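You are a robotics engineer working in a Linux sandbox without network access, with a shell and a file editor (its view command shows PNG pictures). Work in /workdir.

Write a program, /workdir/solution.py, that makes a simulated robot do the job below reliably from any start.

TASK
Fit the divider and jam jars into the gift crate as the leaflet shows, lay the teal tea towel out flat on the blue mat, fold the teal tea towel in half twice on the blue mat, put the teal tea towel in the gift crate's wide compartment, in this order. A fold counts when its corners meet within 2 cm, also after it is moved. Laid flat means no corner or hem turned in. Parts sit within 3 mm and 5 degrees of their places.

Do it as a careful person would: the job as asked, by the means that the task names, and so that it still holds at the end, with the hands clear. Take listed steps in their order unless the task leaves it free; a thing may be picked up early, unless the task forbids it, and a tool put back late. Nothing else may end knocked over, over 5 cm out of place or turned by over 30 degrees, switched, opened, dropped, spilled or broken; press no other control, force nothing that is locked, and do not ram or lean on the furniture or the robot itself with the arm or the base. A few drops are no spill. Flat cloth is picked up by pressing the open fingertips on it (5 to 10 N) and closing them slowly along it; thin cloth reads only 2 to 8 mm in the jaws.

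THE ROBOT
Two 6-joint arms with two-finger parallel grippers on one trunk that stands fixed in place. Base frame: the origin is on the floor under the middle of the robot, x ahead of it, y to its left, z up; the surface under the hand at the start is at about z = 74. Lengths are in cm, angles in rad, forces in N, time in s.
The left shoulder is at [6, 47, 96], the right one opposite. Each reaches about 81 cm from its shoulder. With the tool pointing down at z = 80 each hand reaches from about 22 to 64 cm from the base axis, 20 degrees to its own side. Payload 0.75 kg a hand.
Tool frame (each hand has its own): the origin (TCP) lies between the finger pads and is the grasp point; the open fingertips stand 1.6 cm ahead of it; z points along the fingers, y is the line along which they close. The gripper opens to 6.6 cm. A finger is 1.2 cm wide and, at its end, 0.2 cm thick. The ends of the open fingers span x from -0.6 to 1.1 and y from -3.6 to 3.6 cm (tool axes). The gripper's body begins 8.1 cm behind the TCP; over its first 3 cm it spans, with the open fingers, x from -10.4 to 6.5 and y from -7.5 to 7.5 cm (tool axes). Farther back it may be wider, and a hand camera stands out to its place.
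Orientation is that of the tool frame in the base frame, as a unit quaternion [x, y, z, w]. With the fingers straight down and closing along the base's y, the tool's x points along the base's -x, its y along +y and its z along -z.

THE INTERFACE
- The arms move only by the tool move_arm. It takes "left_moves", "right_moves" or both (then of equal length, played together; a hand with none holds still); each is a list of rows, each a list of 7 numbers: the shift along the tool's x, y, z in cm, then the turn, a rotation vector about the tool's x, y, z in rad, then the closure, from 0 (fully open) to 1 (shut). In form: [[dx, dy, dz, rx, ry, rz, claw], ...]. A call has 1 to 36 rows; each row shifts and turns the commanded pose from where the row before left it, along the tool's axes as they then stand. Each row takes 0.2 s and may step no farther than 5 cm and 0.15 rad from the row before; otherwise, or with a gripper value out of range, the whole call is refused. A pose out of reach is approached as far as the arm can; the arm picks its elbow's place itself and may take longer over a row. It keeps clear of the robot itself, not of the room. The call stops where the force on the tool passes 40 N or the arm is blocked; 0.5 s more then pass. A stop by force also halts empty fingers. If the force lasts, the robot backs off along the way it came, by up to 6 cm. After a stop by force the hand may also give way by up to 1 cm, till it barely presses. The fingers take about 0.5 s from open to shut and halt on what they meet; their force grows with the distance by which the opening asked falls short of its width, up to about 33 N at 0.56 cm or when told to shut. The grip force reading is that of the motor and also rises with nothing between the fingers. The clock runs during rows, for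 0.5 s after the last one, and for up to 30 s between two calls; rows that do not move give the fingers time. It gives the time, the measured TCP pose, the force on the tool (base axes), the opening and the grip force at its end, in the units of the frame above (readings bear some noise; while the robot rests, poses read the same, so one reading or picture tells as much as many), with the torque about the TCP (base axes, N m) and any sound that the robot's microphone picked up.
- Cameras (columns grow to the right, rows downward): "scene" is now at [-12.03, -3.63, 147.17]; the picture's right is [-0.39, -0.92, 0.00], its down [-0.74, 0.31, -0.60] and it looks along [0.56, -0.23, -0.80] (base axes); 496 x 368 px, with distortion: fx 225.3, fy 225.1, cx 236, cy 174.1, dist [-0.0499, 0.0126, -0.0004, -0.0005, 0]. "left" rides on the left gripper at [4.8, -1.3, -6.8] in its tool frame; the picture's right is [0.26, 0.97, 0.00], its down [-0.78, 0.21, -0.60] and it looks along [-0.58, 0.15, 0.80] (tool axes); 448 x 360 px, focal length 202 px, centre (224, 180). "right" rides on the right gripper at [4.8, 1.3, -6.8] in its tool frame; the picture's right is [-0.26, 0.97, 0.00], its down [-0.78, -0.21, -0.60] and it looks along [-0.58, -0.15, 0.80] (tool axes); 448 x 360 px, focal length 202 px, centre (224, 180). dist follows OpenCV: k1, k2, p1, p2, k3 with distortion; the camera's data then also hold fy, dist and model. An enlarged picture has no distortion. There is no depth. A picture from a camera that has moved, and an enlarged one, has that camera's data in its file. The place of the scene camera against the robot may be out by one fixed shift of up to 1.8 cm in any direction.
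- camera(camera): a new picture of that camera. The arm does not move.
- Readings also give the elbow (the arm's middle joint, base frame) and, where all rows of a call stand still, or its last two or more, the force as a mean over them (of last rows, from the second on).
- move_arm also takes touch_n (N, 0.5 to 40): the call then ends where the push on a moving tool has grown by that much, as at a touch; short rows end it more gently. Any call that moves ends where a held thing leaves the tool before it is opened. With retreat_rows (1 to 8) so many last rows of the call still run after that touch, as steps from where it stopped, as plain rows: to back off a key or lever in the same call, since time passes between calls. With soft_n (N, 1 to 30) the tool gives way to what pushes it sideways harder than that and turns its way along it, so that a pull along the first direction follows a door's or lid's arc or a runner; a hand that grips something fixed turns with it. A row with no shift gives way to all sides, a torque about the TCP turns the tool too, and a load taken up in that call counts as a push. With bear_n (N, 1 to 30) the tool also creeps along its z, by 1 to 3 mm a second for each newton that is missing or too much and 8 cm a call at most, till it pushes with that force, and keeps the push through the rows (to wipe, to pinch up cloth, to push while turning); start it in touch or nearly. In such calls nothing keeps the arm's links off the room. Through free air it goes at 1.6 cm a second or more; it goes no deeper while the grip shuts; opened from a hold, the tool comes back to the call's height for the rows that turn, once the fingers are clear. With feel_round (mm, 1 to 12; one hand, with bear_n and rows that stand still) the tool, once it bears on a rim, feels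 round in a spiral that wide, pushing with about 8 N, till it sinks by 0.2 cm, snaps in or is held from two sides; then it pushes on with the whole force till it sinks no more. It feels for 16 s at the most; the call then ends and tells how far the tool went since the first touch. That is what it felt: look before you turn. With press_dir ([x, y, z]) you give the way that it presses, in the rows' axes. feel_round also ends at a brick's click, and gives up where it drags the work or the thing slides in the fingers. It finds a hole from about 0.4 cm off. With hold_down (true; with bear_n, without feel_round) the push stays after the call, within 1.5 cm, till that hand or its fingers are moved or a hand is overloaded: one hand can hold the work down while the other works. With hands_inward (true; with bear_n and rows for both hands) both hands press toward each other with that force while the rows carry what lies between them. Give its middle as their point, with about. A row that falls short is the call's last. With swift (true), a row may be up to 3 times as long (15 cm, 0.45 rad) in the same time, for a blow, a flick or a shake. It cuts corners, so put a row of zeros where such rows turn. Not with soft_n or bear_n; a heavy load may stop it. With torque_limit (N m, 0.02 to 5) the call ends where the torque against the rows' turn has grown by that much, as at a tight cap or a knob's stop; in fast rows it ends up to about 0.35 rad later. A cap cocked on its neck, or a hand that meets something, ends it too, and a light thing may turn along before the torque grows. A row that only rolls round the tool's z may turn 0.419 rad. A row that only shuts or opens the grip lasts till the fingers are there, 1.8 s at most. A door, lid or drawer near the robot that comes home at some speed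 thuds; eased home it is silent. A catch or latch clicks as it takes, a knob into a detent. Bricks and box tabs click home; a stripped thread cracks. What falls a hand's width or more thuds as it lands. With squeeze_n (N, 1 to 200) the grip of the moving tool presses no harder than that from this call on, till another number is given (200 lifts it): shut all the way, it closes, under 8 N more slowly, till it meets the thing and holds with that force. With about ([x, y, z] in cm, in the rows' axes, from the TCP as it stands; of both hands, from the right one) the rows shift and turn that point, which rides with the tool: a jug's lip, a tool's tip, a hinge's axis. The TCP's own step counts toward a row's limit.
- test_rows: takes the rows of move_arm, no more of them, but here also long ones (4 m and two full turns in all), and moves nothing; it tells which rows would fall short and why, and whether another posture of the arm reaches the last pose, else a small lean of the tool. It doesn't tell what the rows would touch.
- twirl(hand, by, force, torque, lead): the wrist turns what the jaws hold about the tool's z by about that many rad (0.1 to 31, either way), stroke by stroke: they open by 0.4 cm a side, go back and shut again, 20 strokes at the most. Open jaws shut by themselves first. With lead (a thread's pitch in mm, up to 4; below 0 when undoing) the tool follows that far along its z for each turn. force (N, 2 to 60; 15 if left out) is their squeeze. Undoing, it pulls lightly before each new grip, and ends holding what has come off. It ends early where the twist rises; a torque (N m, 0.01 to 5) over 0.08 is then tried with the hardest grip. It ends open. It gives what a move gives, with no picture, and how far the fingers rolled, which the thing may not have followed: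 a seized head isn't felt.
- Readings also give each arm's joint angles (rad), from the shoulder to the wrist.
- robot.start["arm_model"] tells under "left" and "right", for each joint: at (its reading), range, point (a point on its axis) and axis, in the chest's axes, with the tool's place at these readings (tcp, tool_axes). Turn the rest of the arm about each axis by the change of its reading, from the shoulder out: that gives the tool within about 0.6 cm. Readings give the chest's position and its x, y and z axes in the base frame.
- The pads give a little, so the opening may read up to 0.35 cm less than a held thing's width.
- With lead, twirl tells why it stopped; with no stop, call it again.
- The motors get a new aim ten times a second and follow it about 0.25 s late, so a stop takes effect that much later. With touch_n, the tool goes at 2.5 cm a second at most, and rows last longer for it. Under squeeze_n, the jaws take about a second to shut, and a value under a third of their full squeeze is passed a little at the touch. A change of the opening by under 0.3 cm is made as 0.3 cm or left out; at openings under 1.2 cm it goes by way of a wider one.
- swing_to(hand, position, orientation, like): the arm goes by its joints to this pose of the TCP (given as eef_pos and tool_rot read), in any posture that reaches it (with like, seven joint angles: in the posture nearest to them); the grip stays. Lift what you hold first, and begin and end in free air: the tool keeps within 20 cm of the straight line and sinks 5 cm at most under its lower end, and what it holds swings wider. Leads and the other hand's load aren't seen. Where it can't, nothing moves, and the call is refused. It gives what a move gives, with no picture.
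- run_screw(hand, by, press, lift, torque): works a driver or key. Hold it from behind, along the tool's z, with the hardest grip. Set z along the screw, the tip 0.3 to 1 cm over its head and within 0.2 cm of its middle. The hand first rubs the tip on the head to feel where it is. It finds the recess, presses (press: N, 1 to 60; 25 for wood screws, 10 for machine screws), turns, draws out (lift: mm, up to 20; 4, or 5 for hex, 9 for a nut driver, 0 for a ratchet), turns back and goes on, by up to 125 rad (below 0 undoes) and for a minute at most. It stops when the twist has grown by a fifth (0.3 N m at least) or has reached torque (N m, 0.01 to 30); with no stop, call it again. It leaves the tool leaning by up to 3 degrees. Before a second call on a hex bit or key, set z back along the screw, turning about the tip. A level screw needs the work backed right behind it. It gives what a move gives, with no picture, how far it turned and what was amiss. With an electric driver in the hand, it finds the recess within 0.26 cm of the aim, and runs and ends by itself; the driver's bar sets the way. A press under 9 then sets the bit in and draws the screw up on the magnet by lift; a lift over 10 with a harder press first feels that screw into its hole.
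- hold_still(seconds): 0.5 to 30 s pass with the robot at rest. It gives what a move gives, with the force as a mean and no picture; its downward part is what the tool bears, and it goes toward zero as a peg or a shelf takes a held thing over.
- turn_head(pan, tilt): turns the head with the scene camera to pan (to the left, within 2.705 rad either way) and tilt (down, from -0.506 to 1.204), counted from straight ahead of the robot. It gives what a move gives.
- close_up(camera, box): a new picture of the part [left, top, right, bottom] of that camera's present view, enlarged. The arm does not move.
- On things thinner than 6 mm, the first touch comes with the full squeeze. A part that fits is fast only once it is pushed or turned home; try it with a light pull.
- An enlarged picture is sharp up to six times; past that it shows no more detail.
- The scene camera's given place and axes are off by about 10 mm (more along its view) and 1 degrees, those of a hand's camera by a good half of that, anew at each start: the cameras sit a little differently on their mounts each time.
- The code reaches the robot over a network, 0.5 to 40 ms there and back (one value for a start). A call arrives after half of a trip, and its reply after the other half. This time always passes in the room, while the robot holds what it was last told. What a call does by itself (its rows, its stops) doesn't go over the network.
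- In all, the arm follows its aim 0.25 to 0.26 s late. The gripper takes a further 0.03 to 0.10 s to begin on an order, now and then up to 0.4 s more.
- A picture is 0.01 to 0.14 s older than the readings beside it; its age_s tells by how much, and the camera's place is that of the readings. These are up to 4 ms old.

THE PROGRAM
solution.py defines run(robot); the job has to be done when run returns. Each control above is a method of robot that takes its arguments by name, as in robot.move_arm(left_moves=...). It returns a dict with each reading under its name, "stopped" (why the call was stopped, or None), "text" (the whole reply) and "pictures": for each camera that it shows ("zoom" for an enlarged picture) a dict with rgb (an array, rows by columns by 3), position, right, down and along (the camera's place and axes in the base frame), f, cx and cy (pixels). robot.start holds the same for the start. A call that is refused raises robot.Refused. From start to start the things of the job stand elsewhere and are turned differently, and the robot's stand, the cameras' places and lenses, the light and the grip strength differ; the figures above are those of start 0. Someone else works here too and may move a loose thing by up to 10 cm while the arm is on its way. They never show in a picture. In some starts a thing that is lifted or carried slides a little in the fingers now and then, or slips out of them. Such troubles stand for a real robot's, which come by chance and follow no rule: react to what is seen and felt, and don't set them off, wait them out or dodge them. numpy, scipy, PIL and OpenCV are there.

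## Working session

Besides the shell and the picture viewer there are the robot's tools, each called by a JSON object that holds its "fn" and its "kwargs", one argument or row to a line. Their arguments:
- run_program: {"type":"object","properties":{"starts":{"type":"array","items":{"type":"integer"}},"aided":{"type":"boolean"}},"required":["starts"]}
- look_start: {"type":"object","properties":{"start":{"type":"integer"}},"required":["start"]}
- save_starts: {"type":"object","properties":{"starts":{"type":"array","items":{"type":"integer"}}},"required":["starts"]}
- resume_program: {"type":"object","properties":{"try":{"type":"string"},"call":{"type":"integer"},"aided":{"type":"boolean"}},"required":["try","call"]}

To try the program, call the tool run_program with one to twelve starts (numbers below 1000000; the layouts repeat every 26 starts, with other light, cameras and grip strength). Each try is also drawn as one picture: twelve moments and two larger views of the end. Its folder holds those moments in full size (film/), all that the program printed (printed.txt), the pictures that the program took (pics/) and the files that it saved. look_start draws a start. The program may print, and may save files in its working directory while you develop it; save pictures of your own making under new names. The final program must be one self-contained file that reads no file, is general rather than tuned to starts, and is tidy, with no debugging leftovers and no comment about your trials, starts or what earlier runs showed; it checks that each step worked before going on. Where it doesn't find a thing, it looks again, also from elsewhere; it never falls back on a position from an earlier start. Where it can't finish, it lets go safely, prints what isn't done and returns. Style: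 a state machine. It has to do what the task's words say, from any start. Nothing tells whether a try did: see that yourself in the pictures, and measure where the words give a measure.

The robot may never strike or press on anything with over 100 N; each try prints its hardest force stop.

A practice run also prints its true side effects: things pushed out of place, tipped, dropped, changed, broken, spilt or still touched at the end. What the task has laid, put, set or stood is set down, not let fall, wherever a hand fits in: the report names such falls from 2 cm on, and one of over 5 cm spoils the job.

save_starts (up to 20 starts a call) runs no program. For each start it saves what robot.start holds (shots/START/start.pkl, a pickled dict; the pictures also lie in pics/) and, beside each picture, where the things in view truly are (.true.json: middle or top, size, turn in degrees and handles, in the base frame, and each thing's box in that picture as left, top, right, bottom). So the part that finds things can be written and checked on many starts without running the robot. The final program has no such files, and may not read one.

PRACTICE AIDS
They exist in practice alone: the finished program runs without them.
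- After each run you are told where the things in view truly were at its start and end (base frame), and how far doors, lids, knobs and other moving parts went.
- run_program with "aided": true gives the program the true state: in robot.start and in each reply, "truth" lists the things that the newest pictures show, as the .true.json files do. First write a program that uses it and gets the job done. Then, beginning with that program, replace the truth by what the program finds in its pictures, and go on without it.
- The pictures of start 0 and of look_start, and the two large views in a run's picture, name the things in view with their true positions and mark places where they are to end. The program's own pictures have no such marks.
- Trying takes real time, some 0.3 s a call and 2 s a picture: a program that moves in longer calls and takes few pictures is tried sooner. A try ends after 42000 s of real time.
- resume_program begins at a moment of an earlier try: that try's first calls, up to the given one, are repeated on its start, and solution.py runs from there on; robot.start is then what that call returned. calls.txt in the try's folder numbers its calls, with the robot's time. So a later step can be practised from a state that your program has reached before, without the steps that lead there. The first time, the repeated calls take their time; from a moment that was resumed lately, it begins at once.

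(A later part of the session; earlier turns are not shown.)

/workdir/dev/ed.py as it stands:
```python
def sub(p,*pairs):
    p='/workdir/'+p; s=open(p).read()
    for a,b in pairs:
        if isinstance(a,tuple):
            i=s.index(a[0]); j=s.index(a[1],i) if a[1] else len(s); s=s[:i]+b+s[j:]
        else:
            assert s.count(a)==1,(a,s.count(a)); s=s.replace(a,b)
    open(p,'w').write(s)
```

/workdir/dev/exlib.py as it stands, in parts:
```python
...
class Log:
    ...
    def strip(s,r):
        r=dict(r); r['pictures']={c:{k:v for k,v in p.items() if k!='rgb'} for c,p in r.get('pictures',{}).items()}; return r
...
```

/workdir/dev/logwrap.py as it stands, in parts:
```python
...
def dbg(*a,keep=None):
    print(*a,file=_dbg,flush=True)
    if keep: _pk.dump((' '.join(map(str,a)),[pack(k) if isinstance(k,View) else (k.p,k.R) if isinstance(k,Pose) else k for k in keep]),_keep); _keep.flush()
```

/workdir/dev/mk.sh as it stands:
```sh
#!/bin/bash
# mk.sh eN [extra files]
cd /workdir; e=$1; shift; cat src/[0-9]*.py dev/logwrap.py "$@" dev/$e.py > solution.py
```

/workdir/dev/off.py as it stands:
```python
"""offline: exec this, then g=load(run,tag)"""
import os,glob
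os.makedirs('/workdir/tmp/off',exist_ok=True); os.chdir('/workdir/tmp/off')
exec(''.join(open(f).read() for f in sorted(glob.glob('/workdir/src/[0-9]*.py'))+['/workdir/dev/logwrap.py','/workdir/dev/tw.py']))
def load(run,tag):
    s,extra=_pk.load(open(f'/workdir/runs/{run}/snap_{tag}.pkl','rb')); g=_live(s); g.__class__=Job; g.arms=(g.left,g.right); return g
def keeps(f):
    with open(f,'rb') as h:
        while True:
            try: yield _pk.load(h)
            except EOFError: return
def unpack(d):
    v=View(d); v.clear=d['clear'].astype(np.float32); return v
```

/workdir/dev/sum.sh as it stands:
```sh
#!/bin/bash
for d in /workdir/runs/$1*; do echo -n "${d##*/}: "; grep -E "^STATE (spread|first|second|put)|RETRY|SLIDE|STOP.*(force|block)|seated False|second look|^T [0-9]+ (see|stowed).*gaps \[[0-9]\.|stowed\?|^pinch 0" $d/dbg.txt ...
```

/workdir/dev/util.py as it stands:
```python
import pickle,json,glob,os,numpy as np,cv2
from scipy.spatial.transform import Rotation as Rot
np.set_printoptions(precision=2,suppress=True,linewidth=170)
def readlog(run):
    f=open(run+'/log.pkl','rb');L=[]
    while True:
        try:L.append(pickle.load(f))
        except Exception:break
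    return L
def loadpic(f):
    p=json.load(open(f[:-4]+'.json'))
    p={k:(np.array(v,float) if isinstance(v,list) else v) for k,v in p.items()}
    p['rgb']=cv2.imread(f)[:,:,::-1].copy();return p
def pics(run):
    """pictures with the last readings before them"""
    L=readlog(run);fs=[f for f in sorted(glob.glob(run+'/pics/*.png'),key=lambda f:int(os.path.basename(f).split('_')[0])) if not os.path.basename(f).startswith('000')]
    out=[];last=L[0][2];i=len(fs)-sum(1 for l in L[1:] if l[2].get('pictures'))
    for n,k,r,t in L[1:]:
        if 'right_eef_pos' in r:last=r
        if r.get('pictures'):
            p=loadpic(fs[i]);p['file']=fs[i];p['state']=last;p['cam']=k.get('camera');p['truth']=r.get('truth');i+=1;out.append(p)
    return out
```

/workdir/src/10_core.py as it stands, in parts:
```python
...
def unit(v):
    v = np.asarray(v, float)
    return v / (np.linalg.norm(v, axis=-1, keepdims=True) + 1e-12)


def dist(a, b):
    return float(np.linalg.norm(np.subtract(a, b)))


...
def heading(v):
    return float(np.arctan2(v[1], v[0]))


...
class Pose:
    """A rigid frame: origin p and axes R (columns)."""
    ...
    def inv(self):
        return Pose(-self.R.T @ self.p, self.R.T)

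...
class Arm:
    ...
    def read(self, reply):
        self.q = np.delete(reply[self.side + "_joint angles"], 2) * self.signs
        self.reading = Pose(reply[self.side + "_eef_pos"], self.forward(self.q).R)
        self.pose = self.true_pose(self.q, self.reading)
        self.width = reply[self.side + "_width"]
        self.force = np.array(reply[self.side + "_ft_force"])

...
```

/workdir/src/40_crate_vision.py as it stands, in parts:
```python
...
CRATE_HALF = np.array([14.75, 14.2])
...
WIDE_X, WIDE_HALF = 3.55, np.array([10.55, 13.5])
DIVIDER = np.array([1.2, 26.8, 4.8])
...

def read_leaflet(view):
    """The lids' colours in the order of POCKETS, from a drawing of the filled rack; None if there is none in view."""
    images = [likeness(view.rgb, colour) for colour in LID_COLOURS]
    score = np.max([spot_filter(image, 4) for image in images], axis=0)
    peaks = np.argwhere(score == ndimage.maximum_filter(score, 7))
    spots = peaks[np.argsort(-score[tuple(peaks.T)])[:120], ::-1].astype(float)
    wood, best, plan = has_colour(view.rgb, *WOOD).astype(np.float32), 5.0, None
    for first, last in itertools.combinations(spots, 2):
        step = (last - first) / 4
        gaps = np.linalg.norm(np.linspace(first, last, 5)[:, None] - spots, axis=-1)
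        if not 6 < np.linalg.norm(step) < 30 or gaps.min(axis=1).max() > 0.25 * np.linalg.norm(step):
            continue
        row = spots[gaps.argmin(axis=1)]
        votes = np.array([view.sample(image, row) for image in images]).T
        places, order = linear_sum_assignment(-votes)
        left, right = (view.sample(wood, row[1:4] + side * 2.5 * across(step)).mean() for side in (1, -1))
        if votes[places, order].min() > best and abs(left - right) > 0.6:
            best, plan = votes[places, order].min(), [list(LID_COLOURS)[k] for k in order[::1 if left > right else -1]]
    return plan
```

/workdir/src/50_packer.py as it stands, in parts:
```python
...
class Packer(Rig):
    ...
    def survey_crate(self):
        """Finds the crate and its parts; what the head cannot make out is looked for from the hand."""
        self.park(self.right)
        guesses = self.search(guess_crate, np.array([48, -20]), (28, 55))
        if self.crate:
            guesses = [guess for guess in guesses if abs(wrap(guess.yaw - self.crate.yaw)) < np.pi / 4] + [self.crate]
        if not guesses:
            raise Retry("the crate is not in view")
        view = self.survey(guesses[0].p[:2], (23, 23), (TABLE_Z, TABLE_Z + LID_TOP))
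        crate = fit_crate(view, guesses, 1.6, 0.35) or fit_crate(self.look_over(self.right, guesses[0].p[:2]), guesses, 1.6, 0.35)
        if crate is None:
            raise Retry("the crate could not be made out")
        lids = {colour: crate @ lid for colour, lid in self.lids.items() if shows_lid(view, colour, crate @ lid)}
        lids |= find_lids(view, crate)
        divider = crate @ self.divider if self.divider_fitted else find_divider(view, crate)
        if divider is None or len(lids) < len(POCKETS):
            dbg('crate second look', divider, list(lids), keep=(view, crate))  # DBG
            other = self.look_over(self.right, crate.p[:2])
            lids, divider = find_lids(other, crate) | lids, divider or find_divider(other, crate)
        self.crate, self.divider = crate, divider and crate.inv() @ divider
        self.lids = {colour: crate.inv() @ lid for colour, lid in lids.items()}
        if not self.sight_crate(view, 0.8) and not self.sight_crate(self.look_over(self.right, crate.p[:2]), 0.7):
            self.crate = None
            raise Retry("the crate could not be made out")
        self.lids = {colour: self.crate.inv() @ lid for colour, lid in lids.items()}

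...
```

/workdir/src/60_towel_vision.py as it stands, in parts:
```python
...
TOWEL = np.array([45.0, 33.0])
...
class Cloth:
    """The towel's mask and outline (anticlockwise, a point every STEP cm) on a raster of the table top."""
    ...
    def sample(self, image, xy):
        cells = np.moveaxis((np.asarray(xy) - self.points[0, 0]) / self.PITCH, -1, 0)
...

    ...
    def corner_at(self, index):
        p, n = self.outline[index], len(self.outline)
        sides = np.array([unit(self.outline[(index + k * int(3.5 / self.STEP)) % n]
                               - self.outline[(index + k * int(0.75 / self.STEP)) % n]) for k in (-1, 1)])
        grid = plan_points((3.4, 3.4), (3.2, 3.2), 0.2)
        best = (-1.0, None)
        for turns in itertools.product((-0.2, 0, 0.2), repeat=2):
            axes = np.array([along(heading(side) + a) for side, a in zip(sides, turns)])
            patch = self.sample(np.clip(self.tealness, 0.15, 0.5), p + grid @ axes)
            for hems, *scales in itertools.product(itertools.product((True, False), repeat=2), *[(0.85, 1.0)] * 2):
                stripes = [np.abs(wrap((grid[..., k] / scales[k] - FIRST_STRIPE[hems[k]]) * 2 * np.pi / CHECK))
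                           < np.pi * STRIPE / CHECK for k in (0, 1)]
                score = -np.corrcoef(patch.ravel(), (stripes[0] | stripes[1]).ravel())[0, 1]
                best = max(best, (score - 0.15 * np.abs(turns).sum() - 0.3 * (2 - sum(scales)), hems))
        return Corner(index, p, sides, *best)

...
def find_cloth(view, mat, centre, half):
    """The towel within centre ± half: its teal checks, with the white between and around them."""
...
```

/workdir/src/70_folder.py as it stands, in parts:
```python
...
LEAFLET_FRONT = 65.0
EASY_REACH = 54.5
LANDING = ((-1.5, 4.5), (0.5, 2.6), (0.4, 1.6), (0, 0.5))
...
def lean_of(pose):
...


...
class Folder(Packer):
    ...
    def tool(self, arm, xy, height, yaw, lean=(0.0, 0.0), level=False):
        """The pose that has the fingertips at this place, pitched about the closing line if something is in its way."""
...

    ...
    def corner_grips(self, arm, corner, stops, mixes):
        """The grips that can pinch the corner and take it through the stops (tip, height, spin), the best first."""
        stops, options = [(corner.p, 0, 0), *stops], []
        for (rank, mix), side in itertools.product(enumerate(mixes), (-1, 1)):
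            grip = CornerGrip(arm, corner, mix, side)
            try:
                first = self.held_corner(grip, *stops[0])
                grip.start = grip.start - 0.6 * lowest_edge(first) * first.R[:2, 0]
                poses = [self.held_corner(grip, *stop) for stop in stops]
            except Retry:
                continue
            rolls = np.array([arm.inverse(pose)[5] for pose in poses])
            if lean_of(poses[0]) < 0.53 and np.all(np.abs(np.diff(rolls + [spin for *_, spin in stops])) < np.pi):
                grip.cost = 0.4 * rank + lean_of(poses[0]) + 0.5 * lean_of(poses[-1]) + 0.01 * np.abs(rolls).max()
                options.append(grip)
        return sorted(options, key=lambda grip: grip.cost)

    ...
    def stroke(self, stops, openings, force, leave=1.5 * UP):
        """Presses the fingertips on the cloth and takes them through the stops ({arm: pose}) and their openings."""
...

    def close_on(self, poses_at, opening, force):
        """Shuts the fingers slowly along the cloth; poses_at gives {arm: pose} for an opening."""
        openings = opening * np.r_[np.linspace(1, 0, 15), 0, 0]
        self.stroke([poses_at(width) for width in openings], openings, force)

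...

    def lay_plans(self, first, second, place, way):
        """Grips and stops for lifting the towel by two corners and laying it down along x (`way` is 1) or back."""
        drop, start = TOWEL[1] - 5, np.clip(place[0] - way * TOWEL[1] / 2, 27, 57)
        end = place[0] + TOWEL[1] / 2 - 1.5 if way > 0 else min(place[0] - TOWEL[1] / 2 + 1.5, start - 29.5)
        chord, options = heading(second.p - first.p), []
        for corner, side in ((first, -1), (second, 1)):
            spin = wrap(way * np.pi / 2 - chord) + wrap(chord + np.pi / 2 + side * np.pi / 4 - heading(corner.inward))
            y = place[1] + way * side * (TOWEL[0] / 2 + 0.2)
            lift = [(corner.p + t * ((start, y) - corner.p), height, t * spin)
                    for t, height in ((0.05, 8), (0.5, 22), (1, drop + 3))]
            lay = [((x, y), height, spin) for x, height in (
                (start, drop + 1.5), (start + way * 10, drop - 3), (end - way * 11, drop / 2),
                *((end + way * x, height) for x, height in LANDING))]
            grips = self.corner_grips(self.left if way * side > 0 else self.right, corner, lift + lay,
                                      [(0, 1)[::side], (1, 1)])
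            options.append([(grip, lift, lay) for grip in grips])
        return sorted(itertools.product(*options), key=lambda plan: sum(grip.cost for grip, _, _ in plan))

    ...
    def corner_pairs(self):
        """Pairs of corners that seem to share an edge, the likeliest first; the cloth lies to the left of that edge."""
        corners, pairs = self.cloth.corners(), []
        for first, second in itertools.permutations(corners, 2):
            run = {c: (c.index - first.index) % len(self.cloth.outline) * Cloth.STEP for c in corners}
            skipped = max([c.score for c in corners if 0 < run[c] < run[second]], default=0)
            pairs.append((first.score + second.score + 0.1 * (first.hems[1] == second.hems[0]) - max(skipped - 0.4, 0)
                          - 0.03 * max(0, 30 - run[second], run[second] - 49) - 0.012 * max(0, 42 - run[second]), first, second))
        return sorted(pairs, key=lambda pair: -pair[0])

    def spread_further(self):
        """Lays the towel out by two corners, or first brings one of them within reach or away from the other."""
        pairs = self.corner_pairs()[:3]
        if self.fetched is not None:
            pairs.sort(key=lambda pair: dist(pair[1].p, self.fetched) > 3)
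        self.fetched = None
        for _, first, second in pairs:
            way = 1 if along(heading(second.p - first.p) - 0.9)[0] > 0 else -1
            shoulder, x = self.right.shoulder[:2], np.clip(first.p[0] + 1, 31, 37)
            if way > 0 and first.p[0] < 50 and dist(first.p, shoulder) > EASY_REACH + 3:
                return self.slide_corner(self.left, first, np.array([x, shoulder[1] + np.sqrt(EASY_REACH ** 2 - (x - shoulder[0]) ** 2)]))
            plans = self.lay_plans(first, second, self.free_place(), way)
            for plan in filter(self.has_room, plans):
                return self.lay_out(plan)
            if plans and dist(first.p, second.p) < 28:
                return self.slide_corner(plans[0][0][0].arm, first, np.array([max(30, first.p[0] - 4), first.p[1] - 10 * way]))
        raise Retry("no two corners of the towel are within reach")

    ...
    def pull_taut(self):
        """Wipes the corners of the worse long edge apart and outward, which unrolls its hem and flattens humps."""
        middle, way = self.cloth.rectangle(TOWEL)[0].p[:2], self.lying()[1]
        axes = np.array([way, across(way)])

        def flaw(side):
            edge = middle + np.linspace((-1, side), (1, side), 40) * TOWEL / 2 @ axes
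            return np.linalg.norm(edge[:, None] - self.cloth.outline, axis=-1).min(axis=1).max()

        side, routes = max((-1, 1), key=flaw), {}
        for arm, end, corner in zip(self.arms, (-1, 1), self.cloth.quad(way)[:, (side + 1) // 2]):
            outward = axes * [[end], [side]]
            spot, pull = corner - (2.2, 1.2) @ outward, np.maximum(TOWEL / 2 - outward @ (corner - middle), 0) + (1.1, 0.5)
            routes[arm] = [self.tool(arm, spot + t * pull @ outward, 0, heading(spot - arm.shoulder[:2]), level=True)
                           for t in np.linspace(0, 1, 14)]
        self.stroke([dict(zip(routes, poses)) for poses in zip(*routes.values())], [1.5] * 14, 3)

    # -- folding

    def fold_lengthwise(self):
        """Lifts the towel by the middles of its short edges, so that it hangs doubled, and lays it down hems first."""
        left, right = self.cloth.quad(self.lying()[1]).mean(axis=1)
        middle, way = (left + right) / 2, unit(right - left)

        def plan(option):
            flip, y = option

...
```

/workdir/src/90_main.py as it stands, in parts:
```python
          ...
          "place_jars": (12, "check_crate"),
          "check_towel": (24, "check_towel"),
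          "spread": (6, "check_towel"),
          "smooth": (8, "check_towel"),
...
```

```bash
cd /workdir; python3 - <<'E'
exec(open('/workdir/dev/ed.py').read())
sub('src/60_towel_vision.py',
('''            patch = self.sample(np.clip(self.tealness, 0.15, 0.5), p + grid @ axes)
''','''            patch = self.sample(np.clip(self.tealness, 0.15, 0.5), p + grid @ axes).ravel()
'''),
('''                score = -np.corrcoef(patch.ravel(), (stripes[0] | stripes[1]).ravel())[0, 1]
''','''                white = (stripes[0] | stripes[1]).ravel()
                score = -unit(patch - patch.mean()) @ unit(white - white.mean())
'''))
sub('src/70_folder.py',
("lean_of(poses[0]) < 0.53","lean_of(poses[0]) < 0.6"),
('''    def close_on(self''','''    def wipe(self, pulls):
        """Slides the cloth over the mat under the fingertips; `pulls` is {arm: (spot, shift)}."""
        self.stroke([{arm: self.tool(arm, spot + t * shift, 0, heading(spot - arm.shoulder[:2]), level=True)
                      for arm, (spot, shift) in pulls.items()} for t in np.linspace(0, 1, 14)], [1.5] * 14, 3)

    def close_on(self'''),
("        side, routes = max((-1, 1), key=flaw), {}\n","        side, pulls = max((-1, 1), key=flaw), {}\n"),
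(('''            spot, pull = corner - (2.2''','''
    # -- folding'''),'''            lack = np.maximum(TOWEL / 2 - outward @ (corner - middle), 0)
            pulls[arm] = corner - (2.2, 1.2) @ outward, (lack + (1.1, 0.5)) @ outward
        self.wipe(pulls)
'''),
('''        """Pairs of corners that seem to share an edge, the likeliest first; the cloth lies to the left of that edge."""
''','''        """Pairs of corners that seem to share a long edge, the likeliest first; the cloth lies to the left of it."""
'''),
('''            pairs.append((first.score + second.score + 0.1 * (first.hems[1] == second.hems[0]) - max(skipped - 0.4, 0)
                          - 0.03 * max(0, 30 - run[second], run[second] - 49) - 0.012 * max(0, 42 - run[second]), first, second))
''','''            score = (first.score + second.score + 0.1 * (first.hems[1] == second.hems[0]) - max(skipped - 0.4, 0)
                     - 0.03 * max(0, 30 - run[second], run[second] - 49) - 0.012 * max(0, 42 - run[second]))
            if not 25 < run[second] < min(35, 1.12 * dist(first.p, second.p)):
                pairs.append((score, first, second))
'''),
('''first.p[1] - 10 * way]))
''','''first.p[1] - 6 * way]))
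            if not plans and way > 0 and dist(second.p, self.left.shoulder[:2]) > FAR_REACH:
                return self.draw_nearer(self.left, second)
'''),
('''    def lay_plans(''','''    def draw_nearer(self, arm, corner):
        """Wipes the cloth next to a corner that is out of reach toward the shoulder."""
        spots = self.cloth.points[ndimage.distance_transform_edt(self.cloth.mask) * Cloth.PITCH > 2]
        beyond = np.maximum(np.linalg.norm(spots - arm.shoulder[:2], axis=1) - FAR_REACH, 0)
        spot = spots[np.argmin(np.linalg.norm(spots - corner.p, axis=1) + 10 * beyond)]
        self.wipe({arm: (spot, unit(arm.shoulder[:2] - spot) * min(8, dist(corner.p, arm.shoulder[:2]) + 2 - FAR_REACH))})

    def lay_plans('''),
("EASY_REACH = 54.5","EASY_REACH, FAR_REACH = 54.5, 63.0"))
sub('src/90_main.py',('"spread": (6,','"spread": (9,'),('"check_towel": (24,','"check_towel": (36,'))
E
cat > /tmp/g.py <<'E'
exec(open('/workdir/dev/off.py').read())
import re
for run in sorted(glob.glob('/workdir/runs/18[59]_*')+glob.glob('/workdir/runs/168_*')):
    name=run.split('/')[-1]; t=open(run+'/dbg.txt').read(); sp=re.findall(r'STATE spread (\d+)',t)
    if len(sp)<2: continue
    g=load(name,sp[1]); vs=[k for tag,k in keeps(run+'/keep.pkl') if tag.strip()=='view']; o=[]
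    for k in (0,1):
        v,mat,box,oc=vs[k]; v=unpack(v); g.cloth=find_cloth(v,mat,box.mean(axis=0),np.ptp(box,axis=0)/2)
        nm=lambda c:'%d'%np.argmin(np.linalg.norm(oc[:,:2]-c.p,axis=1))+'?'*int(np.linalg.norm(oc[:,:2]-c.p,axis=1).min()>1.5)
        o.append(' '.join('%.2f:%s%s r%.0f'%(s,nm(a),nm(b),(b.index-a.index)%len(g.cloth.outline)*.25) for s,a,b in g.corner_pairs()[:2]))
    print(name,' | '.join(o))
E
python3 /tmp/g.py;  echo "189_start15 211" > tmp/run; bash dev/mk.sh res dev/tw.py
```

```text
168_start0 1.31:30 r34 1.12:20 r48 | 1.47:30 r31 1.16:23 r24
168_start1 1.42:30 r34 0.93:20 r47 | 1.51:30 r34 1.11:1?2 r48
168_start10 1.40:30 r32 1.15:20 r48 | 1.41:1?2 r47 1.35:30 r26
168_start11 1.31:30 r33 1.13:01? r38 | 1.49:30 r32 1.00:2?3 r25
168_start12 1.38:30 r32 1.01:20 r47 | 1.42:30 r28 1.34:1?2 r48
168_start2 1.44:30 r34 0.99:20 r50 | 1.53:30 r31 1.37:1?2 r48
168_start3 1.31:30 r34 1.12:20 r49 | 1.45:30 r33 1.18:02? r50
168_start4 1.34:30 r32 1.09:20 r47 | 1.49:30 r31 1.14:1?2 r47
168_start5 1.34:30 r32 1.02:20 r47 | 1.47:30 r30 1.19:1?2 r47
168_start6 1.34:30 r33 1.07:20 r48 | 1.45:30 r30 1.07:1?2 r47
168_start7 1.47:30 r34 1.01:1?3 r59 | 1.49:30 r33 1.31:2?3 r32
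185_start13 1.42:30 r34 0.94:20 r49 | 1.47:30 r33 0.93:1?2 r46
185_start14 1.34:30 r33 1.07:20 r48 | 1.49:30 r33 1.10:02? r56
185_start15 1.38:30 r34 1.01:20 r49 | 1.49:30 r30 0.99:01? r38
185_start16 1.32:30 r34 1.05:01? r37 | 1.51:30 r32 0.88:1?2 r50
185_start17 1.39:30 r34 1.14:20 r48 | 1.25:30 r36 1.18:1?2 r47
185_start18 1.03:30 r36 0.97:2?0? r43 | 1.45:30 r32 1.18:1?2 r48
185_start19 1.36:30 r32 1.03:20 r47 | 1.45:30 r29 1.14:1?2 r47
185_start20 1.28:30 r32 1.06:20 r46 | 1.46:30 r32 1.16:23 r24
185_start21 1.33:30 r34 1.05:2?0 r49 | 1.53:30 r37 1.31:1?2? r45
185_start22 1.25:30 r33 1.04:20 r48 | 1.50:30 r32 0.88:01? r22
185_start23 1.28:30 r32 1.11:20 r45 | 1.48:30 r32 1.09:23 r24
185_start9 1.33:30 r34 1.15:01? r38 | 1.43:30 r34 1.15:20 r55
189_start1 1.31:30 r34 0.95:20 r47 | 1.53:30 r34 1.13:1?2 r48
189_start10 1.37:30 r33 1.17:20 r48 | 1.38:1?2 r47 1.35:30 r26
189_start14 1.32:30 r38 0.94:20 r52 | 1.48:30 r33 1.05:02? r56
189_start15 1.36:30 r34 1.01:20 r49 | 1.47:30 r30 0.91:1?2 r46
189_start16 1.31:30 r34 1.02:2?0 r50 | 1.50:30 r32 0.96:1?2 r50
189_start17 1.41:30 r34 1.06:20 r49 | 1.29:30 r36 1.19:1?2 r47
189_start18 1.30:30 r33 1.01:20 r47 | 1.48:30 r32 1.17:23 r24
189_start20 1.29:30 r32 1.10:20 r46 | 1.48:30 r31 1.14:23 r24
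189_start23 1.32:30 r31 1.07:20 r45 | 1.50:30 r32 1.05:23 r24
189_start24 1.34:30 r34 1.04:20 r49 | 1.42:30 r33 1.02:1?2? r47
189_start25 1.31:30 r34 1.05:2?0 r50 | 1.48:30 r33 0.90:01? r22
```

{"fn": "resume_program", "kwargs": {
  "try": "189_start15",
  "call": 211,
  "aided": true
}}

```text
start 15: the program ran to its end; ended at 531 s after 141 calls; force stops 0; side effects: none; picture: runs/205_start15/film.png
truly, at the start (base frame, cm): crate divider middle [51.0, -53.6, 77.0], turned 111.0 degrees; strawberry jam jar middle [42.5, -44.3, 78.0], turned 111.0 degrees; quince jam jar middle [40.9, -51.9, 78.0], turned 111.0 degrees; gooseberry jam jar middle [50.9, -41.0, 78.0], turned 111.0 degrees; rhubarb jam jar middle [57.3, -45.5, 78.0], turned 111.0 degrees; blackberry jam jar middle [49.1, -48.7, 78.0], turned 111.0 degrees; teal tea towel middle [47.2, 18.5, 75.5], its own corners [[54.6, 1.9, 74.1], [67.5, 13.2, 74.1], [27.9, 21.2, 74.1], [34.3, 10.1, 74.1]], 37% lying open; blue mat top [45.0, -7.0, 74.0], turned -90.0 degrees; gift crate's wide compartment top [48.8, -48.0, 74.6], turned 111.0 degrees; gift crate middle [50.1, -51.3, 76.1], turned 111.0 degrees
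truly, at the end (base frame, cm): crate divider middle [53.3, -58.6, 77.0], turned 112.0 degrees; strawberry jam jar middle [64.4, -58.0, 78.0], turned 112.0 degrees; quince jam jar middle [59.4, -59.9, 78.0], turned 112.0 degrees; gooseberry jam jar middle [54.5, -61.8, 78.0], turned 112.0 degrees; rhubarb jam jar middle [49.5, -63.9, 78.0], turned 112.0 degrees; blackberry jam jar middle [44.5, -65.7, 78.0], turned 118.0 degrees; teal tea towel middle [48.1, -48.3, 75.1], its own corners [[35.2, -45.8, 75.2], [35.2, -45.8, 75.0], [35.1, -45.5, 74.8], [35.2, -45.0, 74.7]], 26% lying open; blue mat top [45.0, -7.0, 74.0], turned -90.0 degrees; gift crate's wide compartment top [49.0, -48.2, 74.6], turned 112.0 degrees; gift crate middle [50.4, -51.5, 76.1], turned 112.0 degrees
Done.
```

```bash
cd /workdir; grep -hE "FROM|edges|^pinch|STOP|RETRY|test|STATE s" $(ls -d runs/* | tail -1)/dbg.txt | cut -c1-140; sed -i 's/(spread|first/(spread|smooth|first/' dev/sum.sh; bash dev/sum.sh 205
```

```text
FROM 189_start15 211
  edges [23.3 10. ] [38.1 34.4] 8.3
STATE spread 3
  test gap 6.5
pinch right 0.23 [ 0.61 -0.06  0.07] lean 0.14
pinch left 0.36 [ 0.19 -1.19  0.04] lean 0.58
  edges [33.1 33.3] [44.5 45. ] 0.7
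STOP stopped in row 20 (right hand): the held thing left the tool; the commanded pose is now the measured one [0.69, 0.63]
pinch left 0.23 [ 0.72 -0.71  0.17] lean 0.00
pinch right 0.25 [0.2  0.16 0.06] lean 0.00
  edges [16.7 16.9] [45.3 45.5] 0.5
STATE second_fold 56
pinch left 6.05 [-0.23  0.48  0.05] lean 0.25
pinch pin [0.26 0.32 0.3 ] margin 0.13
pinch 0.25 [35.92 16.39 74.79]
  edges [16.3 16.7] [22.2 22. ] 0.4
pinch right 6.03 [ 0.04 -0.41 -0.02] lean 0.25
pinch pin [ 0.28 -0.39  0.46] margin 0.35
pinch 0.4 [34.86  0.43 75.05]
205_start15: spread 3;first_fold 35;[0.4,0.2];second_fold 56;w0.25;[0.8,0.3,0.8,0.4,0.6,0.6];put_away 95;w0.4;stowed? 168 0.0 0.030;END [0.2,0.5,0.9,0.4,0.5,0.9]; jarF=0
```

```bash
cd /workdir; sed -i 's/if not 25 < run\[second\] < min(35, 1.12/if not 30 < run[second] < min(35, 1.12/' src/70_folder.py; python3 - <<'E'
import sys; sys.path.insert(0,'/workdir/dev')
from util import readlog
L=readlog('/workdir/runs/189_start21')
for t in L[46][2]['truth']:
    if 'crate' in t['name']: print(t)
E
grep -l "divider" dev/*.py | tr '\n' ' '; sed -n '10,24p' runs/185_start21/dbg.txt
```

```text
{'name': 'crate divider', 'centre': [43.0, -38.0, 77.0], 'size': [1.2, 26.8, 4.8], 'yaw': -90.0, 'tilt': 0, 'foot_top_z': [74.6, 79.4]}
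{'name': "gift crate's wide compartment", 'top': [43.0, -44.1, 74.6], 'size': [21.0, 27.0], 'yaw': -90.0}
{'name': 'gift crate', 'centre': [43.0, -40.5, 76.1], 'size': [29.5, 28.4, 4.2], 'yaw': -90.0, 'tilt': 0, 'foot_top_z': [74.0, 78.2]}
dev/e48.py dev/e49.py dev/e51.py STATE place_divider 47
SNAP 47 call 47
crate 0.98 [-0.02  0.44  0.09]
take 1.12 [-0.08 -0.01 -0.17] None
crate 0.98 [-0.01 -0.15  0.05]
landed [ 0.79 -0.1   3.73]
sweep 0.7 [0.63 0.26 3.68] [-22.2  -5.8  15.5]
sweep drop 0.07
sweep 0.9000000000000001 [-0.19  0.07  2.76] [ 1.9 -5.5 -5.1]
seated True [-7.67 -0.21  5.28]
STATE check_crate 75
SNAP 75 call 75
crate 0.98 [-0.01 -0.    0.01]
STATE place_jars 78
SNAP 78 call 78
```

```bash
cd /workdir; cat > dev/dv.py <<'E'
import sys; sys.path.insert(0,'/workdir/dev')
from util import readlog
L=readlog('/workdir/runs/'+sys.argv[1])
for i in range(int(sys.argv[2]),min(len(L),int(sys.argv[3]))):
    n,k,r,t=L[i]; T={t['name']:t for t in r.get('truth') or []}; d=T.get('crate divider'); c=T.get('gift crate')
    print(i,n[:5],len(k.get('right_moves',[])),k.get('bear_n',''),r.get('right_eef_pos'),r.get('right_width'),r.get('right_finger_force'),d and (d['centre'],d['yaw'],d['tilt'],d['foot_top_z']),c and (c['centre'][:2],c['yaw']))
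E
python3 dev/dv.py 189_start21 48 86; python3 dev/dv.py 189_start21 146 160;  python3 dev/dv.py 185_start21 52 64
```

```text
48 move_ 11  [42.22, -37.83, 83.6] 3.2 0.1 ([43.0, -38.0, 77.0], -90.0, 0, [74.6, 79.4]) ([43.0, -40.5], -90.0)
49 camer 0  None None None ([43.0, -38.0, 77.0], -90.0, 0, [74.6, 79.4]) ([43.0, -40.5], -90.0)
50 move_ 3  [42.33, -38.0, 80.44] 3.2 0.0 ([43.0, -38.0, 77.0], -90.0, 0, [74.6, 79.4]) ([43.0, -40.5], -90.0)
51 move_ 2  [42.38, -37.91, 79.38] 3.19 0.1 ([43.0, -38.0, 77.0], -90.0, 0, [74.6, 79.4]) ([43.0, -40.5], -90.0)
52 move_ 1  [42.34, -37.95, 79.32] 1.12 32.5 ([43.0, -38.0, 77.0], -90.0, 1, [74.6, 79.4]) ([43.0, -40.5], -90.0)
53 move_ 6  [42.46, -38.05, 85.56] 1.12 32.9 ([43.1, -38.0, 83.3], -90.0, 1, [80.8, 85.8]) ([43.0, -40.5], -90.0)
54 move_ 6  [43.22, -33.06, 85.15] 1.12 32.7 ([43.7, -33.4, 82.8], -90.0, 9, [80.3, 85.3]) ([43.0, -40.5], -90.0)
55 camer 0  None None None ([43.7, -33.4, 82.8], -90.0, 9, [80.3, 85.3]) ([43.0, -40.5], -90.0)
56 move_ 5  [42.97, -33.02, 83.43] 1.12 33.1 ([43.4, -33.3, 81.1], -90.0, 9, [78.6, 83.6]) ([43.0, -40.5], -90.0)
57 move_ 8 5 [43.05, -32.93, 82.27] 1.12 32.7 ([43.6, -33.3, 80.0], -90.0, 9, [76.8, 83.2]) ([43.0, -40.5], -90.0)
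58 move_ 8 5 [43.1, -32.92, 81.47] 1.12 33.3 ([43.7, -33.2, 79.3], -91.0, 11, [75.3, 83.2]) ([43.0, -40.5], -90.0)
59 move_ 8 5 [43.07, -32.93, 81.09] 1.12 32.9 ([43.7, -33.2, 78.9], -91.0, 12, [74.6, 83.2]) ([43.0, -40.5], -90.0)
60 swing 0  [42.87, -32.95, 81.13] 1.12 33.0 ([43.5, -33.3, 78.9], -90.0, 12, [74.7, 83.2]) ([43.0, -40.5], -90.0)
61 move_ 6  [43.29, -32.82, 81.07] 1.12 33.1 ([43.9, -33.1, 78.9], -90.0, 12, [74.6, 83.2]) ([43.0, -40.5], -90.0)
62 move_ 5  [43.54, -32.75, 81.09] 1.12 33.1 ([44.1, -33.0, 78.9], -90.0, 12, [74.6, 83.3]) ([43.0, -40.5], -90.0)
63 move_ 5  [43.66, -32.74, 81.07] 1.12 32.5 ([44.2, -33.0, 78.9], -90.0, 12, [74.6, 83.3]) ([43.0, -40.5], -90.0)
64 move_ 5  [43.62, -32.74, 81.07] 1.12 32.7 ([44.2, -33.0, 78.9], -90.0, 12, [74.6, 83.3]) ([43.0, -40.5], -90.0)
65 move_ 10  [43.62, -32.3, 81.05] 1.12 33.2 ([44.2, -32.7, 78.9], -90.0, 13, [74.6, 83.3]) ([43.0, -40.5], -90.0)
66 move_ 8  [43.64, -32.17, 81.05] 1.12 33.0 ([44.2, -32.5, 78.9], -91.0, 13, [74.6, 83.3]) ([43.0, -40.5], -90.0)
67 move_ 9  [43.65, -32.12, 81.04] 1.12 33.6 ([44.3, -32.4, 78.9], -90.0, 13, [74.6, 83.3]) ([43.0, -40.5], -90.0)
68 move_ 10  [43.67, -32.08, 81.04] 1.12 33.0 ([44.3, -32.4, 78.9], -90.0, 14, [74.6, 83.3]) ([43.0, -40.5], -90.0)
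69 move_ 11  [43.68, -32.0, 81.04] 1.12 33.2 ([44.3, -32.3, 78.9], -90.0, 14, [74.6, 83.3]) ([43.0, -40.4], -90.0)
70 move_ 11  [43.69, -31.96, 81.04] 1.12 33.1 ([44.3, -32.3, 78.9], -90.0, 14, [74.6, 83.3]) ([43.0, -40.4], -90.0)
71 move_ 23  [43.32, -32.8, 80.77] 1.12 33.1 ([44.1, -32.7, 78.9], -89.0, 8, [74.6, 83.1]) ([43.0, -40.4], -90.0)
72 move_ 8 5 [42.81, -32.87, 80.73] 1.12 33.1 ([43.6, -32.8, 78.8], -89.0, 8, [74.6, 83.0]) ([43.0, -40.4], -90.0)
73 swing 0  [42.73, -32.95, 80.84] 1.12 33.0 ([43.5, -32.9, 78.9], -89.0, 8, [74.7, 83.1]) ([43.0, -40.4], -90.0)
74 move_ 5  [42.53, -33.01, 86.19] 1.12 33.7 ([43.2, -32.9, 84.3], -89.0, 7, [80.2, 88.4]) ([43.0, -40.4], -90.0)
75 move_ 7  [43.14, -26.26, 86.3] 1.12 33.2 ([43.8, -26.2, 84.4], -90.0, 8, [80.2, 88.7]) ([43.0, -40.4], -90.0)
76 move_ 8  [43.1, -26.17, 83.62] 1.12 32.6 ([43.8, -26.1, 81.7], -90.0, 5, [78.2, 85.2]) ([43.0, -40.4], -90.0)
77 move_ 8 5 [43.07, -26.13, 82.8] 1.12 32.8 ([43.7, -26.1, 80.8], -90.0, 1, [78.2, 83.4]) ([43.0, -40.4], -90.0)
78 move_ 8 5 [43.1, -26.1, 82.6] 1.12 32.2 ([43.7, -26.0, 80.6], -90.0, 0, [78.2, 83.0]) ([43.0, -40.4], -90.0)
79 move_ 8 5 [43.1, -26.1, 82.6] 1.12 33.7 ([43.7, -26.0, 80.6], -90.0, 0, [78.2, 83.0]) ([43.0, -40.4], -90.0)
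80 swing 0  [43.09, -26.09, 83.1] 1.12 33.6 ([43.7, -26.0, 81.1], -90.0, 1, [78.7, 83.5]) ([43.0, -40.4], -90.0)
81 move_ 3  [43.12, -26.08, 85.71] 1.12 33.0 ([43.7, -26.0, 83.7], -90.0, 0, [81.3, 86.2]) ([43.0, -40.4], -90.0)
82 move_ 7  [43.36, -32.91, 85.26] 1.12 33.2 ([43.8, -33.1, 83.2], -90.0, 8, [80.6, 85.7]) ([43.0, -40.4], -90.0)
83 camer 0  None None None ([43.9, -33.2, 83.2], -90.0, 8, [80.6, 85.7]) ([43.0, -40.4], -90.0)
84 move_ 5  [43.32, -33.02, 83.61] 1.12 33.2 ([43.8, -33.3, 81.5], -90.0, 9, [78.9, 84.0]) ([43.0, -40.4], -90.0)
85 move_ 8 5 [43.36, -33.04, 82.15] 1.12 32.5 ([43.9, -33.3, 80.1], -91.0, 9, [77.0, 83.2]) ([43.0, -40.4], -90.0)
146 move_ 7  [43.38, -25.66, 86.62] 1.12 32.9 ([44.0, -25.6, 85.0], -90.0, 8, [80.7, 89.2]) ([43.4, -39.7], -91.0)
147 move_ 8  [43.47, -25.56, 83.6] 1.12 32.7 ([44.1, -25.5, 81.9], -91.0, 6, [78.2, 85.6]) ([43.4, -39.7], -91.0)
148 move_ 8 5 [43.48, -25.55, 82.9] 1.12 32.8 ([44.1, -25.5, 81.1], -91.0, 2, [78.2, 84.0]) ([43.4, -39.7], -91.0)
149 move_ 8 5 [43.49, -25.55, 82.39] 1.12 33.2 ([44.1, -25.5, 80.6], -91.0, 0, [78.2, 83.0]) ([43.4, -39.7], -91.0)
150 swing 0  [43.54, -25.52, 82.85] 1.12 32.8 ([44.1, -25.5, 81.1], -91.0, 0, [78.6, 83.5]) ([43.4, -39.7], -91.0)
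151 move_ 4  [43.62, -25.52, 87.36] 1.12 33.1 ([44.2, -25.5, 85.6], -91.0, 0, [83.2, 88.0]) ([43.4, -39.7], -91.0)
152 move_ 14  [43.24, -37.48, 80.6] 1.12 33.1 ([44.0, -37.3, 78.8], -79.0, 8, [74.7, 83.0]) ([43.4, -39.7], -91.0)
153 move_ 8 4 [43.25, -37.48, 80.55] 1.12 32.7 ([44.0, -37.3, 78.8], -79.0, 8, [74.6, 83.0]) ([43.4, -39.7], -91.0)
154 move_ 4  [43.2, -37.51, 80.4] 2.34 0.0 ([44.0, -37.3, 78.8], -79.0, 8, [74.6, 83.0]) ([43.4, -39.7], -91.0)
155 swing 0  [43.23, -37.51, 81.14] 2.34 0.0 ([44.0, -37.3, 78.8], -79.0, 8, [74.6, 83.0]) ([43.4, -39.7], -91.0)
156 move_ 4  [43.35, -37.68, 87.12] 2.34 0.0 ([44.0, -37.3, 78.8], -79.0, 8, [74.6, 83.0]) ([43.4, -39.7], -91.0)
157 move_ 10  [29.62, -58.37, 105.22] 2.34 0.0 ([44.0, -37.3, 78.8], -79.0, 8, [74.6, 83.0]) ([43.4, -39.7], -91.0)
158 close 0  None None None ([44.0, -37.3, 78.8], -79.0, 8, [74.6, 83.0]) ([43.4, -39.7], -91.0)
159 close 0  None None None ([44.0, -37.3, 78.8], -79.0, 8, [74.6, 83.0]) ([43.4, -39.7], -91.0)
52 move_ 1  [42.94, -37.93, 79.2] 1.12 32.5 ([43.0, -37.9, 77.0], -90.0, 1, [74.6, 79.4]) ([43.0, -40.5], -90.0)
53 move_ 6  [42.94, -38.0, 85.32] 1.12 32.6 ([43.0, -38.0, 83.1], -90.0, 1, [80.6, 85.6]) ([43.0, -40.5], -90.0)
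54 move_ 5  [43.19, -33.15, 85.2] 1.12 32.9 ([43.1, -33.4, 83.0], -90.0, 9, [80.4, 85.5]) ([43.0, -40.5], -90.0)
55 camer 0  None None None ([43.1, -33.4, 83.0], -90.0, 9, [80.4, 85.5]) ([43.0, -40.5], -90.0)
56 move_ 5  [42.96, -33.01, 83.32] 1.12 33.2 ([42.9, -33.3, 81.1], -90.0, 9, [78.5, 83.6]) ([43.0, -40.5], -90.0)
57 move_ 8 5 [43.01, -32.98, 82.41] 1.12 32.7 ([42.9, -33.3, 80.2], -90.0, 9, [77.7, 82.6]) ([43.0, -40.5], -90.0)
58 move_ 8 5 [43.01, -32.98, 82.41] 1.12 32.7 ([42.9, -33.3, 80.2], -90.0, 9, [77.7, 82.6]) ([43.0, -40.5], -90.0)
59 swing 0  [43.0, -33.0, 82.51] 1.12 33.6 ([42.9, -33.3, 80.3], -90.0, 9, [77.8, 82.8]) ([43.0, -40.5], -90.0)
60 move_ 5  [43.24, -32.93, 82.4] 1.12 33.2 ([43.1, -33.2, 80.2], -90.0, 9, [77.7, 82.6]) ([43.0, -40.5], -90.0)
61 move_ 5  [43.25, -32.92, 82.39] 1.12 33.7 ([43.1, -33.2, 80.2], -90.0, 10, [77.7, 82.6]) ([43.0, -40.5], -90.0)
62 move_ 6  [43.48, -32.83, 82.35] 1.12 32.9 ([43.3, -33.1, 80.2], -90.0, 10, [77.7, 82.6]) ([43.2, -40.4], -90.0)
63 move_ 5  [43.56, -32.8, 82.34] 1.12 33.0 ([43.4, -33.1, 80.2], -90.0, 10, [77.7, 82.6]) ([43.2, -40.4], -90.0)
```

```bash
cd /workdir; cat > /tmp/g.py <<'E'
exec(open('/workdir/dev/off.py').read())
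import re
for run in sorted(glob.glob('/workdir/runs/18[59]_*')+glob.glob('/workdir/runs/168_*')):
    name=run.split('/')[-1]; t=open(run+'/dbg.txt').read(); sp=re.findall(r'STATE place_divider (\d+)',t)
    g=load(name,sp[0]); print(name[:3],name[9:],g.divider.p[:2],'%.3f'%g.divider.yaw,re.findall(r'landed .* ([\d.]+) *\]',t),re.findall(r'seated (.)',t),end=' ; ')
E
python3 /tmp/g.py
```

```text
168 0 [-2.49 -0.07] 0.002 ['3.78'] ['T'] ; 168 1 [-2.53  0.05] 0.001 ['3.82'] ['T'] ; 168 10 [-2.45 -0.01] 0.001 ['3.79'] ['T'] ; 168 11 [-2.46  0.04] 0.002 ['3.96'] ['T'] ; 168 12 [-2.52 -0.12] -0.001 ['3.79'] ['T'] ; 168 2 [-2.56  0.1 ] 0.000 ['3.97'] ['T'] ; 168 3 [-2.5   0.06] 0.000 ['4.'] ['T'] ; 168 4 [-2.52 -0.03] 0.001 ['3.57'] ['T'] ; 168 5 [-2.54 -0.1 ] 0.001 ['3.94'] ['T'] ; 168 6 [-2.48  0.17] 0.001 ['4.11'] ['T'] ; 168 7 [-2.54 -0.08] 0.000 ['4.01'] ['T'] ; 168 8 [-2.42 -0.16] 0.001 ['4.12', '2.57', '2.51', '2.53', '4.06', '2.54', '2.47', '2.51', '2.44'] ['F', 'F', 'F', 'F', 'F', 'F', 'F', 'F', 'T'] ; 185 13 [-2.52 -0.06] -0.002 ['3.82'] ['T'] ; 185 14 [-2.54 -0.05] -0.000 ['3.75'] ['T'] ; 185 15 [-2.44  0.02] 0.001 ['4.06'] ['T'] ; 185 16 [-2.52 -0.12] -0.001 ['3.82'] ['T'] ; 185 17 [-2.53 -0.07] 0.002 ['3.77'] ['T'] ; 185 18 [-2.53 -0.11] 0.002 ['4.04'] ['T'] ; 185 19 [-2.44 -0.05] 0.003 ['3.88'] ['T'] ; 185 20 [-2.51 -0.06] 0.000 ['3.82'] ['T'] ; 185 21 [-2.52 -0.03] 0.000 ['3.73'] ['T'] ; 185 22 [-2.48  0.07] 0.001 ['4.03'] ['T'] ; 185 23 [-2.46 -0.13] 0.001 ['3.84'] ['T'] ; 185 9 [-2.53  0.12] -0.000 ['4.'] ['T'] ; 189 1 [-2.52  0.04] 0.001 ['3.83'] ['T'] ; 189 10 [-2.45 -0.  ] 0.001 ['3.77'] ['T'] ; 189 14 [-2.56 -0.05] -0.000 ['4.07'] ['T'] ; 189 15 [-2.42  0.04] 0.000 ['4.08'] ['T'] ; 189 16 [-2.51 -0.05] -0.001 ['4.03'] ['T'] ; 189 17 [-2.53 -0.08] 0.002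 ['3.82'] ['T'] ; 189 18 [-2.51 -0.11] 0.001 ['3.71'] ['T'] ; 189 20 [-2.5  -0.04] 0.000 ['4.02'] ['T'] ; 189 21 [-2.54 -0.68] -0.000 ['2.3', '2.55', '2.43', '2.34'] ['F', 'F', 'F', 'F'] ; 189 23 [-2.45 -0.12] 0.001 ['3.91'] ['T'] ; 189 24 [-2.48 -0.08] 0.001 ['4.05'] ['T'] ; 189 25 [-2.58 -0.06] 0.002 ['4.01'] ['T'] ; 
```

```bash
cd /workdir; python3 - <<'E'
exec(open('/workdir/dev/ed.py').read())
sub('src/40_crate_vision.py',
('''def read_leaflet(view):''','''def between_walls(divider):
    """The divider's pose in the crate, bounded along its length by the little play that the side walls leave it."""
    x, y, z = divider.p
    play = max(0, WIDE_HALF[1] - 0.07 - np.abs(divider.R[1, :2]) @ DIVIDER[:2] / 2)
    return Pose([x, np.clip(y, -play, play), z], divider.R) if abs(x) < CRATE_HALF[0] and abs(y) < 3 else divider


def read_leaflet(view):'''))
sub('src/50_packer.py',("divider and crate.inv() @ divider","divider and between_walls(crate.inv() @ divider)"))
E
cat dev/f4.py; python3 dev/f4.py 185 189 205
```

```text
import glob,re,sys,numpy as np
np.set_printoptions(precision=1,suppress=True,linewidth=200,sign='+',floatmode='fixed')
for pat in sys.argv[1:]:
  for d in sorted(glob.glob('/workdir/runs/'+pat+'*')):
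    txt=open(d+'/dbg.txt').read()
    if ' dragged ' not in txt: continue
    i=txt.rfind('STATE second_fold',0,txt.rindex(' dragged ')); j=txt.rfind('\nT ',0,i); S={}; last=None
    for l in txt[max(j,0):].split('STATE put_away')[0].split('\n'):
        m=re.match(r'T \d+ (\w+) .*(\[\[[^\[\]]*\](, \[[^\[\]]*\]){3}\]) gaps',l)
        if m: k=m.group(1); S[k if k!='see' or 'dragged' in S else 'pre']=np.array(eval(m.group(2)))
    t=int(S['see'][1,2]<S['see'][0,2]); # index of the strip's top ply (inner after the fold)
    t=1 if S.get('pre') is None else int(S['pre'][1,2]>S['pre'][0,2])
    o=lambda k:(S[k][1-t]-S[k][t]) if k in S else ''
    b=S['see'][2:].mean(0); m=re.findall(r'inset ([\d.]+) lip ([\d.]+)',txt)
    print(d.split('/')[-1].replace('_start','/').ljust(7),'pre',o('pre')[:2],'held',o('held'),'drag',o('dragged'),'END outer',(S['see'][1-t]-b)[:2],'inner',(S['see'][t]-b)[:2],'bottom moved',(b-S['rolled'][2:].mean(0))[:2],*m[-1:] )
185/13  pre [+0.1 +0.2] held [+0.1 +0.1 -0.2] drag [-0.2 +0.1 -0.2] END outer [+0.3 -0.9] inner [+0.5 -1.2] bottom moved [-0.1 -0.8] ('6.6', '4.7')
185/15  pre [+0.2 +0.0] held [-0.1 -0.2 -0.2] drag [-0.4 +0.3 -0.7] END outer [+0.4 -0.9] inner [+1.1 -2.5] bottom moved [+0.8 -1.8] ('6.3', '4.0')
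185/16  pre [+0.2 +0.3] held [-2.8 -0.9 -3.6] drag [-1.2 +1.6 -2.4] END outer [+1.3 -0.8] inner [+1.9 -1.5] bottom moved [+0.4 -0.7] ('6.4', '5.2')
185/17  pre [+0.1 +0.4] held [+0.0 +0.3 -0.4] drag [-0.3 +0.2 -0.3] END outer [+0.3 -3.1] inner [+0.4 -3.0] bottom moved [-0.1 +0.0] ('6.7', '4.0')
185/19  pre [+0.0 +0.0] held [-0.6 -0.1 -0.6] drag [-0.6 +0.3 -0.8] END outer [-0.2 +0.7] inner [+0.3 -0.1] bottom moved [+0.0 -1.0] ('6.1', '5.7')
185/22  pre [+0.0 +0.1] held [-0.2 +0.2 -0.6] drag [-0.6 -0.1 -0.5] END outer [+0.8 -1.5] inner [+1.1 -1.9] bottom moved [-0.0 -1.4] ('6.5', '3.8')
185/9   pre [+0.1 +0.2] held [-0.4 +0.1 -0.5] drag [-0.7 +0.4 -0.4] END outer [+0.2 +0.4] inner [+0.8 -0.3] bottom moved [+0.0 +0.1] ('7.0', '5.5')
189/1   pre [+0.2 +0.2] held [-0.6 -0.2 -0.2] drag [-1.0 +0.1 -1.4] END outer [-0.9 +1.5] inner [+0.1 -0.2] bottom moved [+0.1 -0.1] ('6.4', '3.2')
189/10  pre [+0.0 +0.1] held [+0.5 +0.0 -0.1] drag [+1.0 +0.1 +0.0] END outer [+1.7 -1.2] inner [+0.9 -1.9] bottom moved [-0.3 -0.8] ('6.7', '3.5')
189/14  pre [+0.0 +0.2] held [-0.3 -0.5 -0.8] drag [-0.7 +0.1 -1.3] END outer [+0.1 +2.2] inner [+0.2 -0.6] bottom moved [-0.7 +0.5] ('6.3', '3.2')
189/16  pre [-0.1 +0.0] held [-0.4 +0.1 -0.3] drag [-0.6 +0.3 -0.2] END outer [+0.4 +0.0] inner [+0.8 -0.4] bottom moved [-0.1 +0.2] ('6.6', '3.8')
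189/18  pre [-0.1 -0.3] held [-0.5 -0.4 -0.2] drag [-0.6 +0.0 -0.5] END outer [-0.4 +1.3] inner [+0.3 +0.4] bottom moved [+0.0 +0.1] ('6.5', '3.8')
189/20  pre [+0.2 +0.1] held [-0.4 +0.1 -0.2] drag [-0.5 +0.4 -0.3] END outer [+0.4 +0.6] inner [+0.8 -0.3] bottom moved [+0.1 -0.8] ('6.7', '3.8')
189/23  pre [+0.0 +0.0] held [-0.3 -0.2 -0.2] drag [-0.7 +0.2 -0.3] END outer [+0.4 +0.7] inner [+0.9 -0.2] bottom moved [-0.1 +0.2] ('7.0', '3.8')
189/24  pre [+0.1 +0.0] held [-0.5 +0.1 -0.2] drag [-0.5 +0.1 -0.2] END outer [+0.4 +0.4] inner [+0.6 -0.0] bottom moved [+0.1 +0.0] ('6.7', '3.7')
189/25  pre [+0.1 +0.2] held [-0.4 +0.1 -0.3] drag [-0.6 +0.2 -0.2] END outer [+0.2 +0.3] inner [+0.5 +0.0] bottom moved [+0.0 -0.3] ('6.9', '3.5')
205/15  pre [+0.0 +0.4] held [-0.4 +0.3 -0.2] drag [-0.6 +0.5 -0.2] END outer [-0.1 +0.3] inner [+0.4 -0.1] bottom moved [+0.0 -0.0] ('6.6', '3.3')
```

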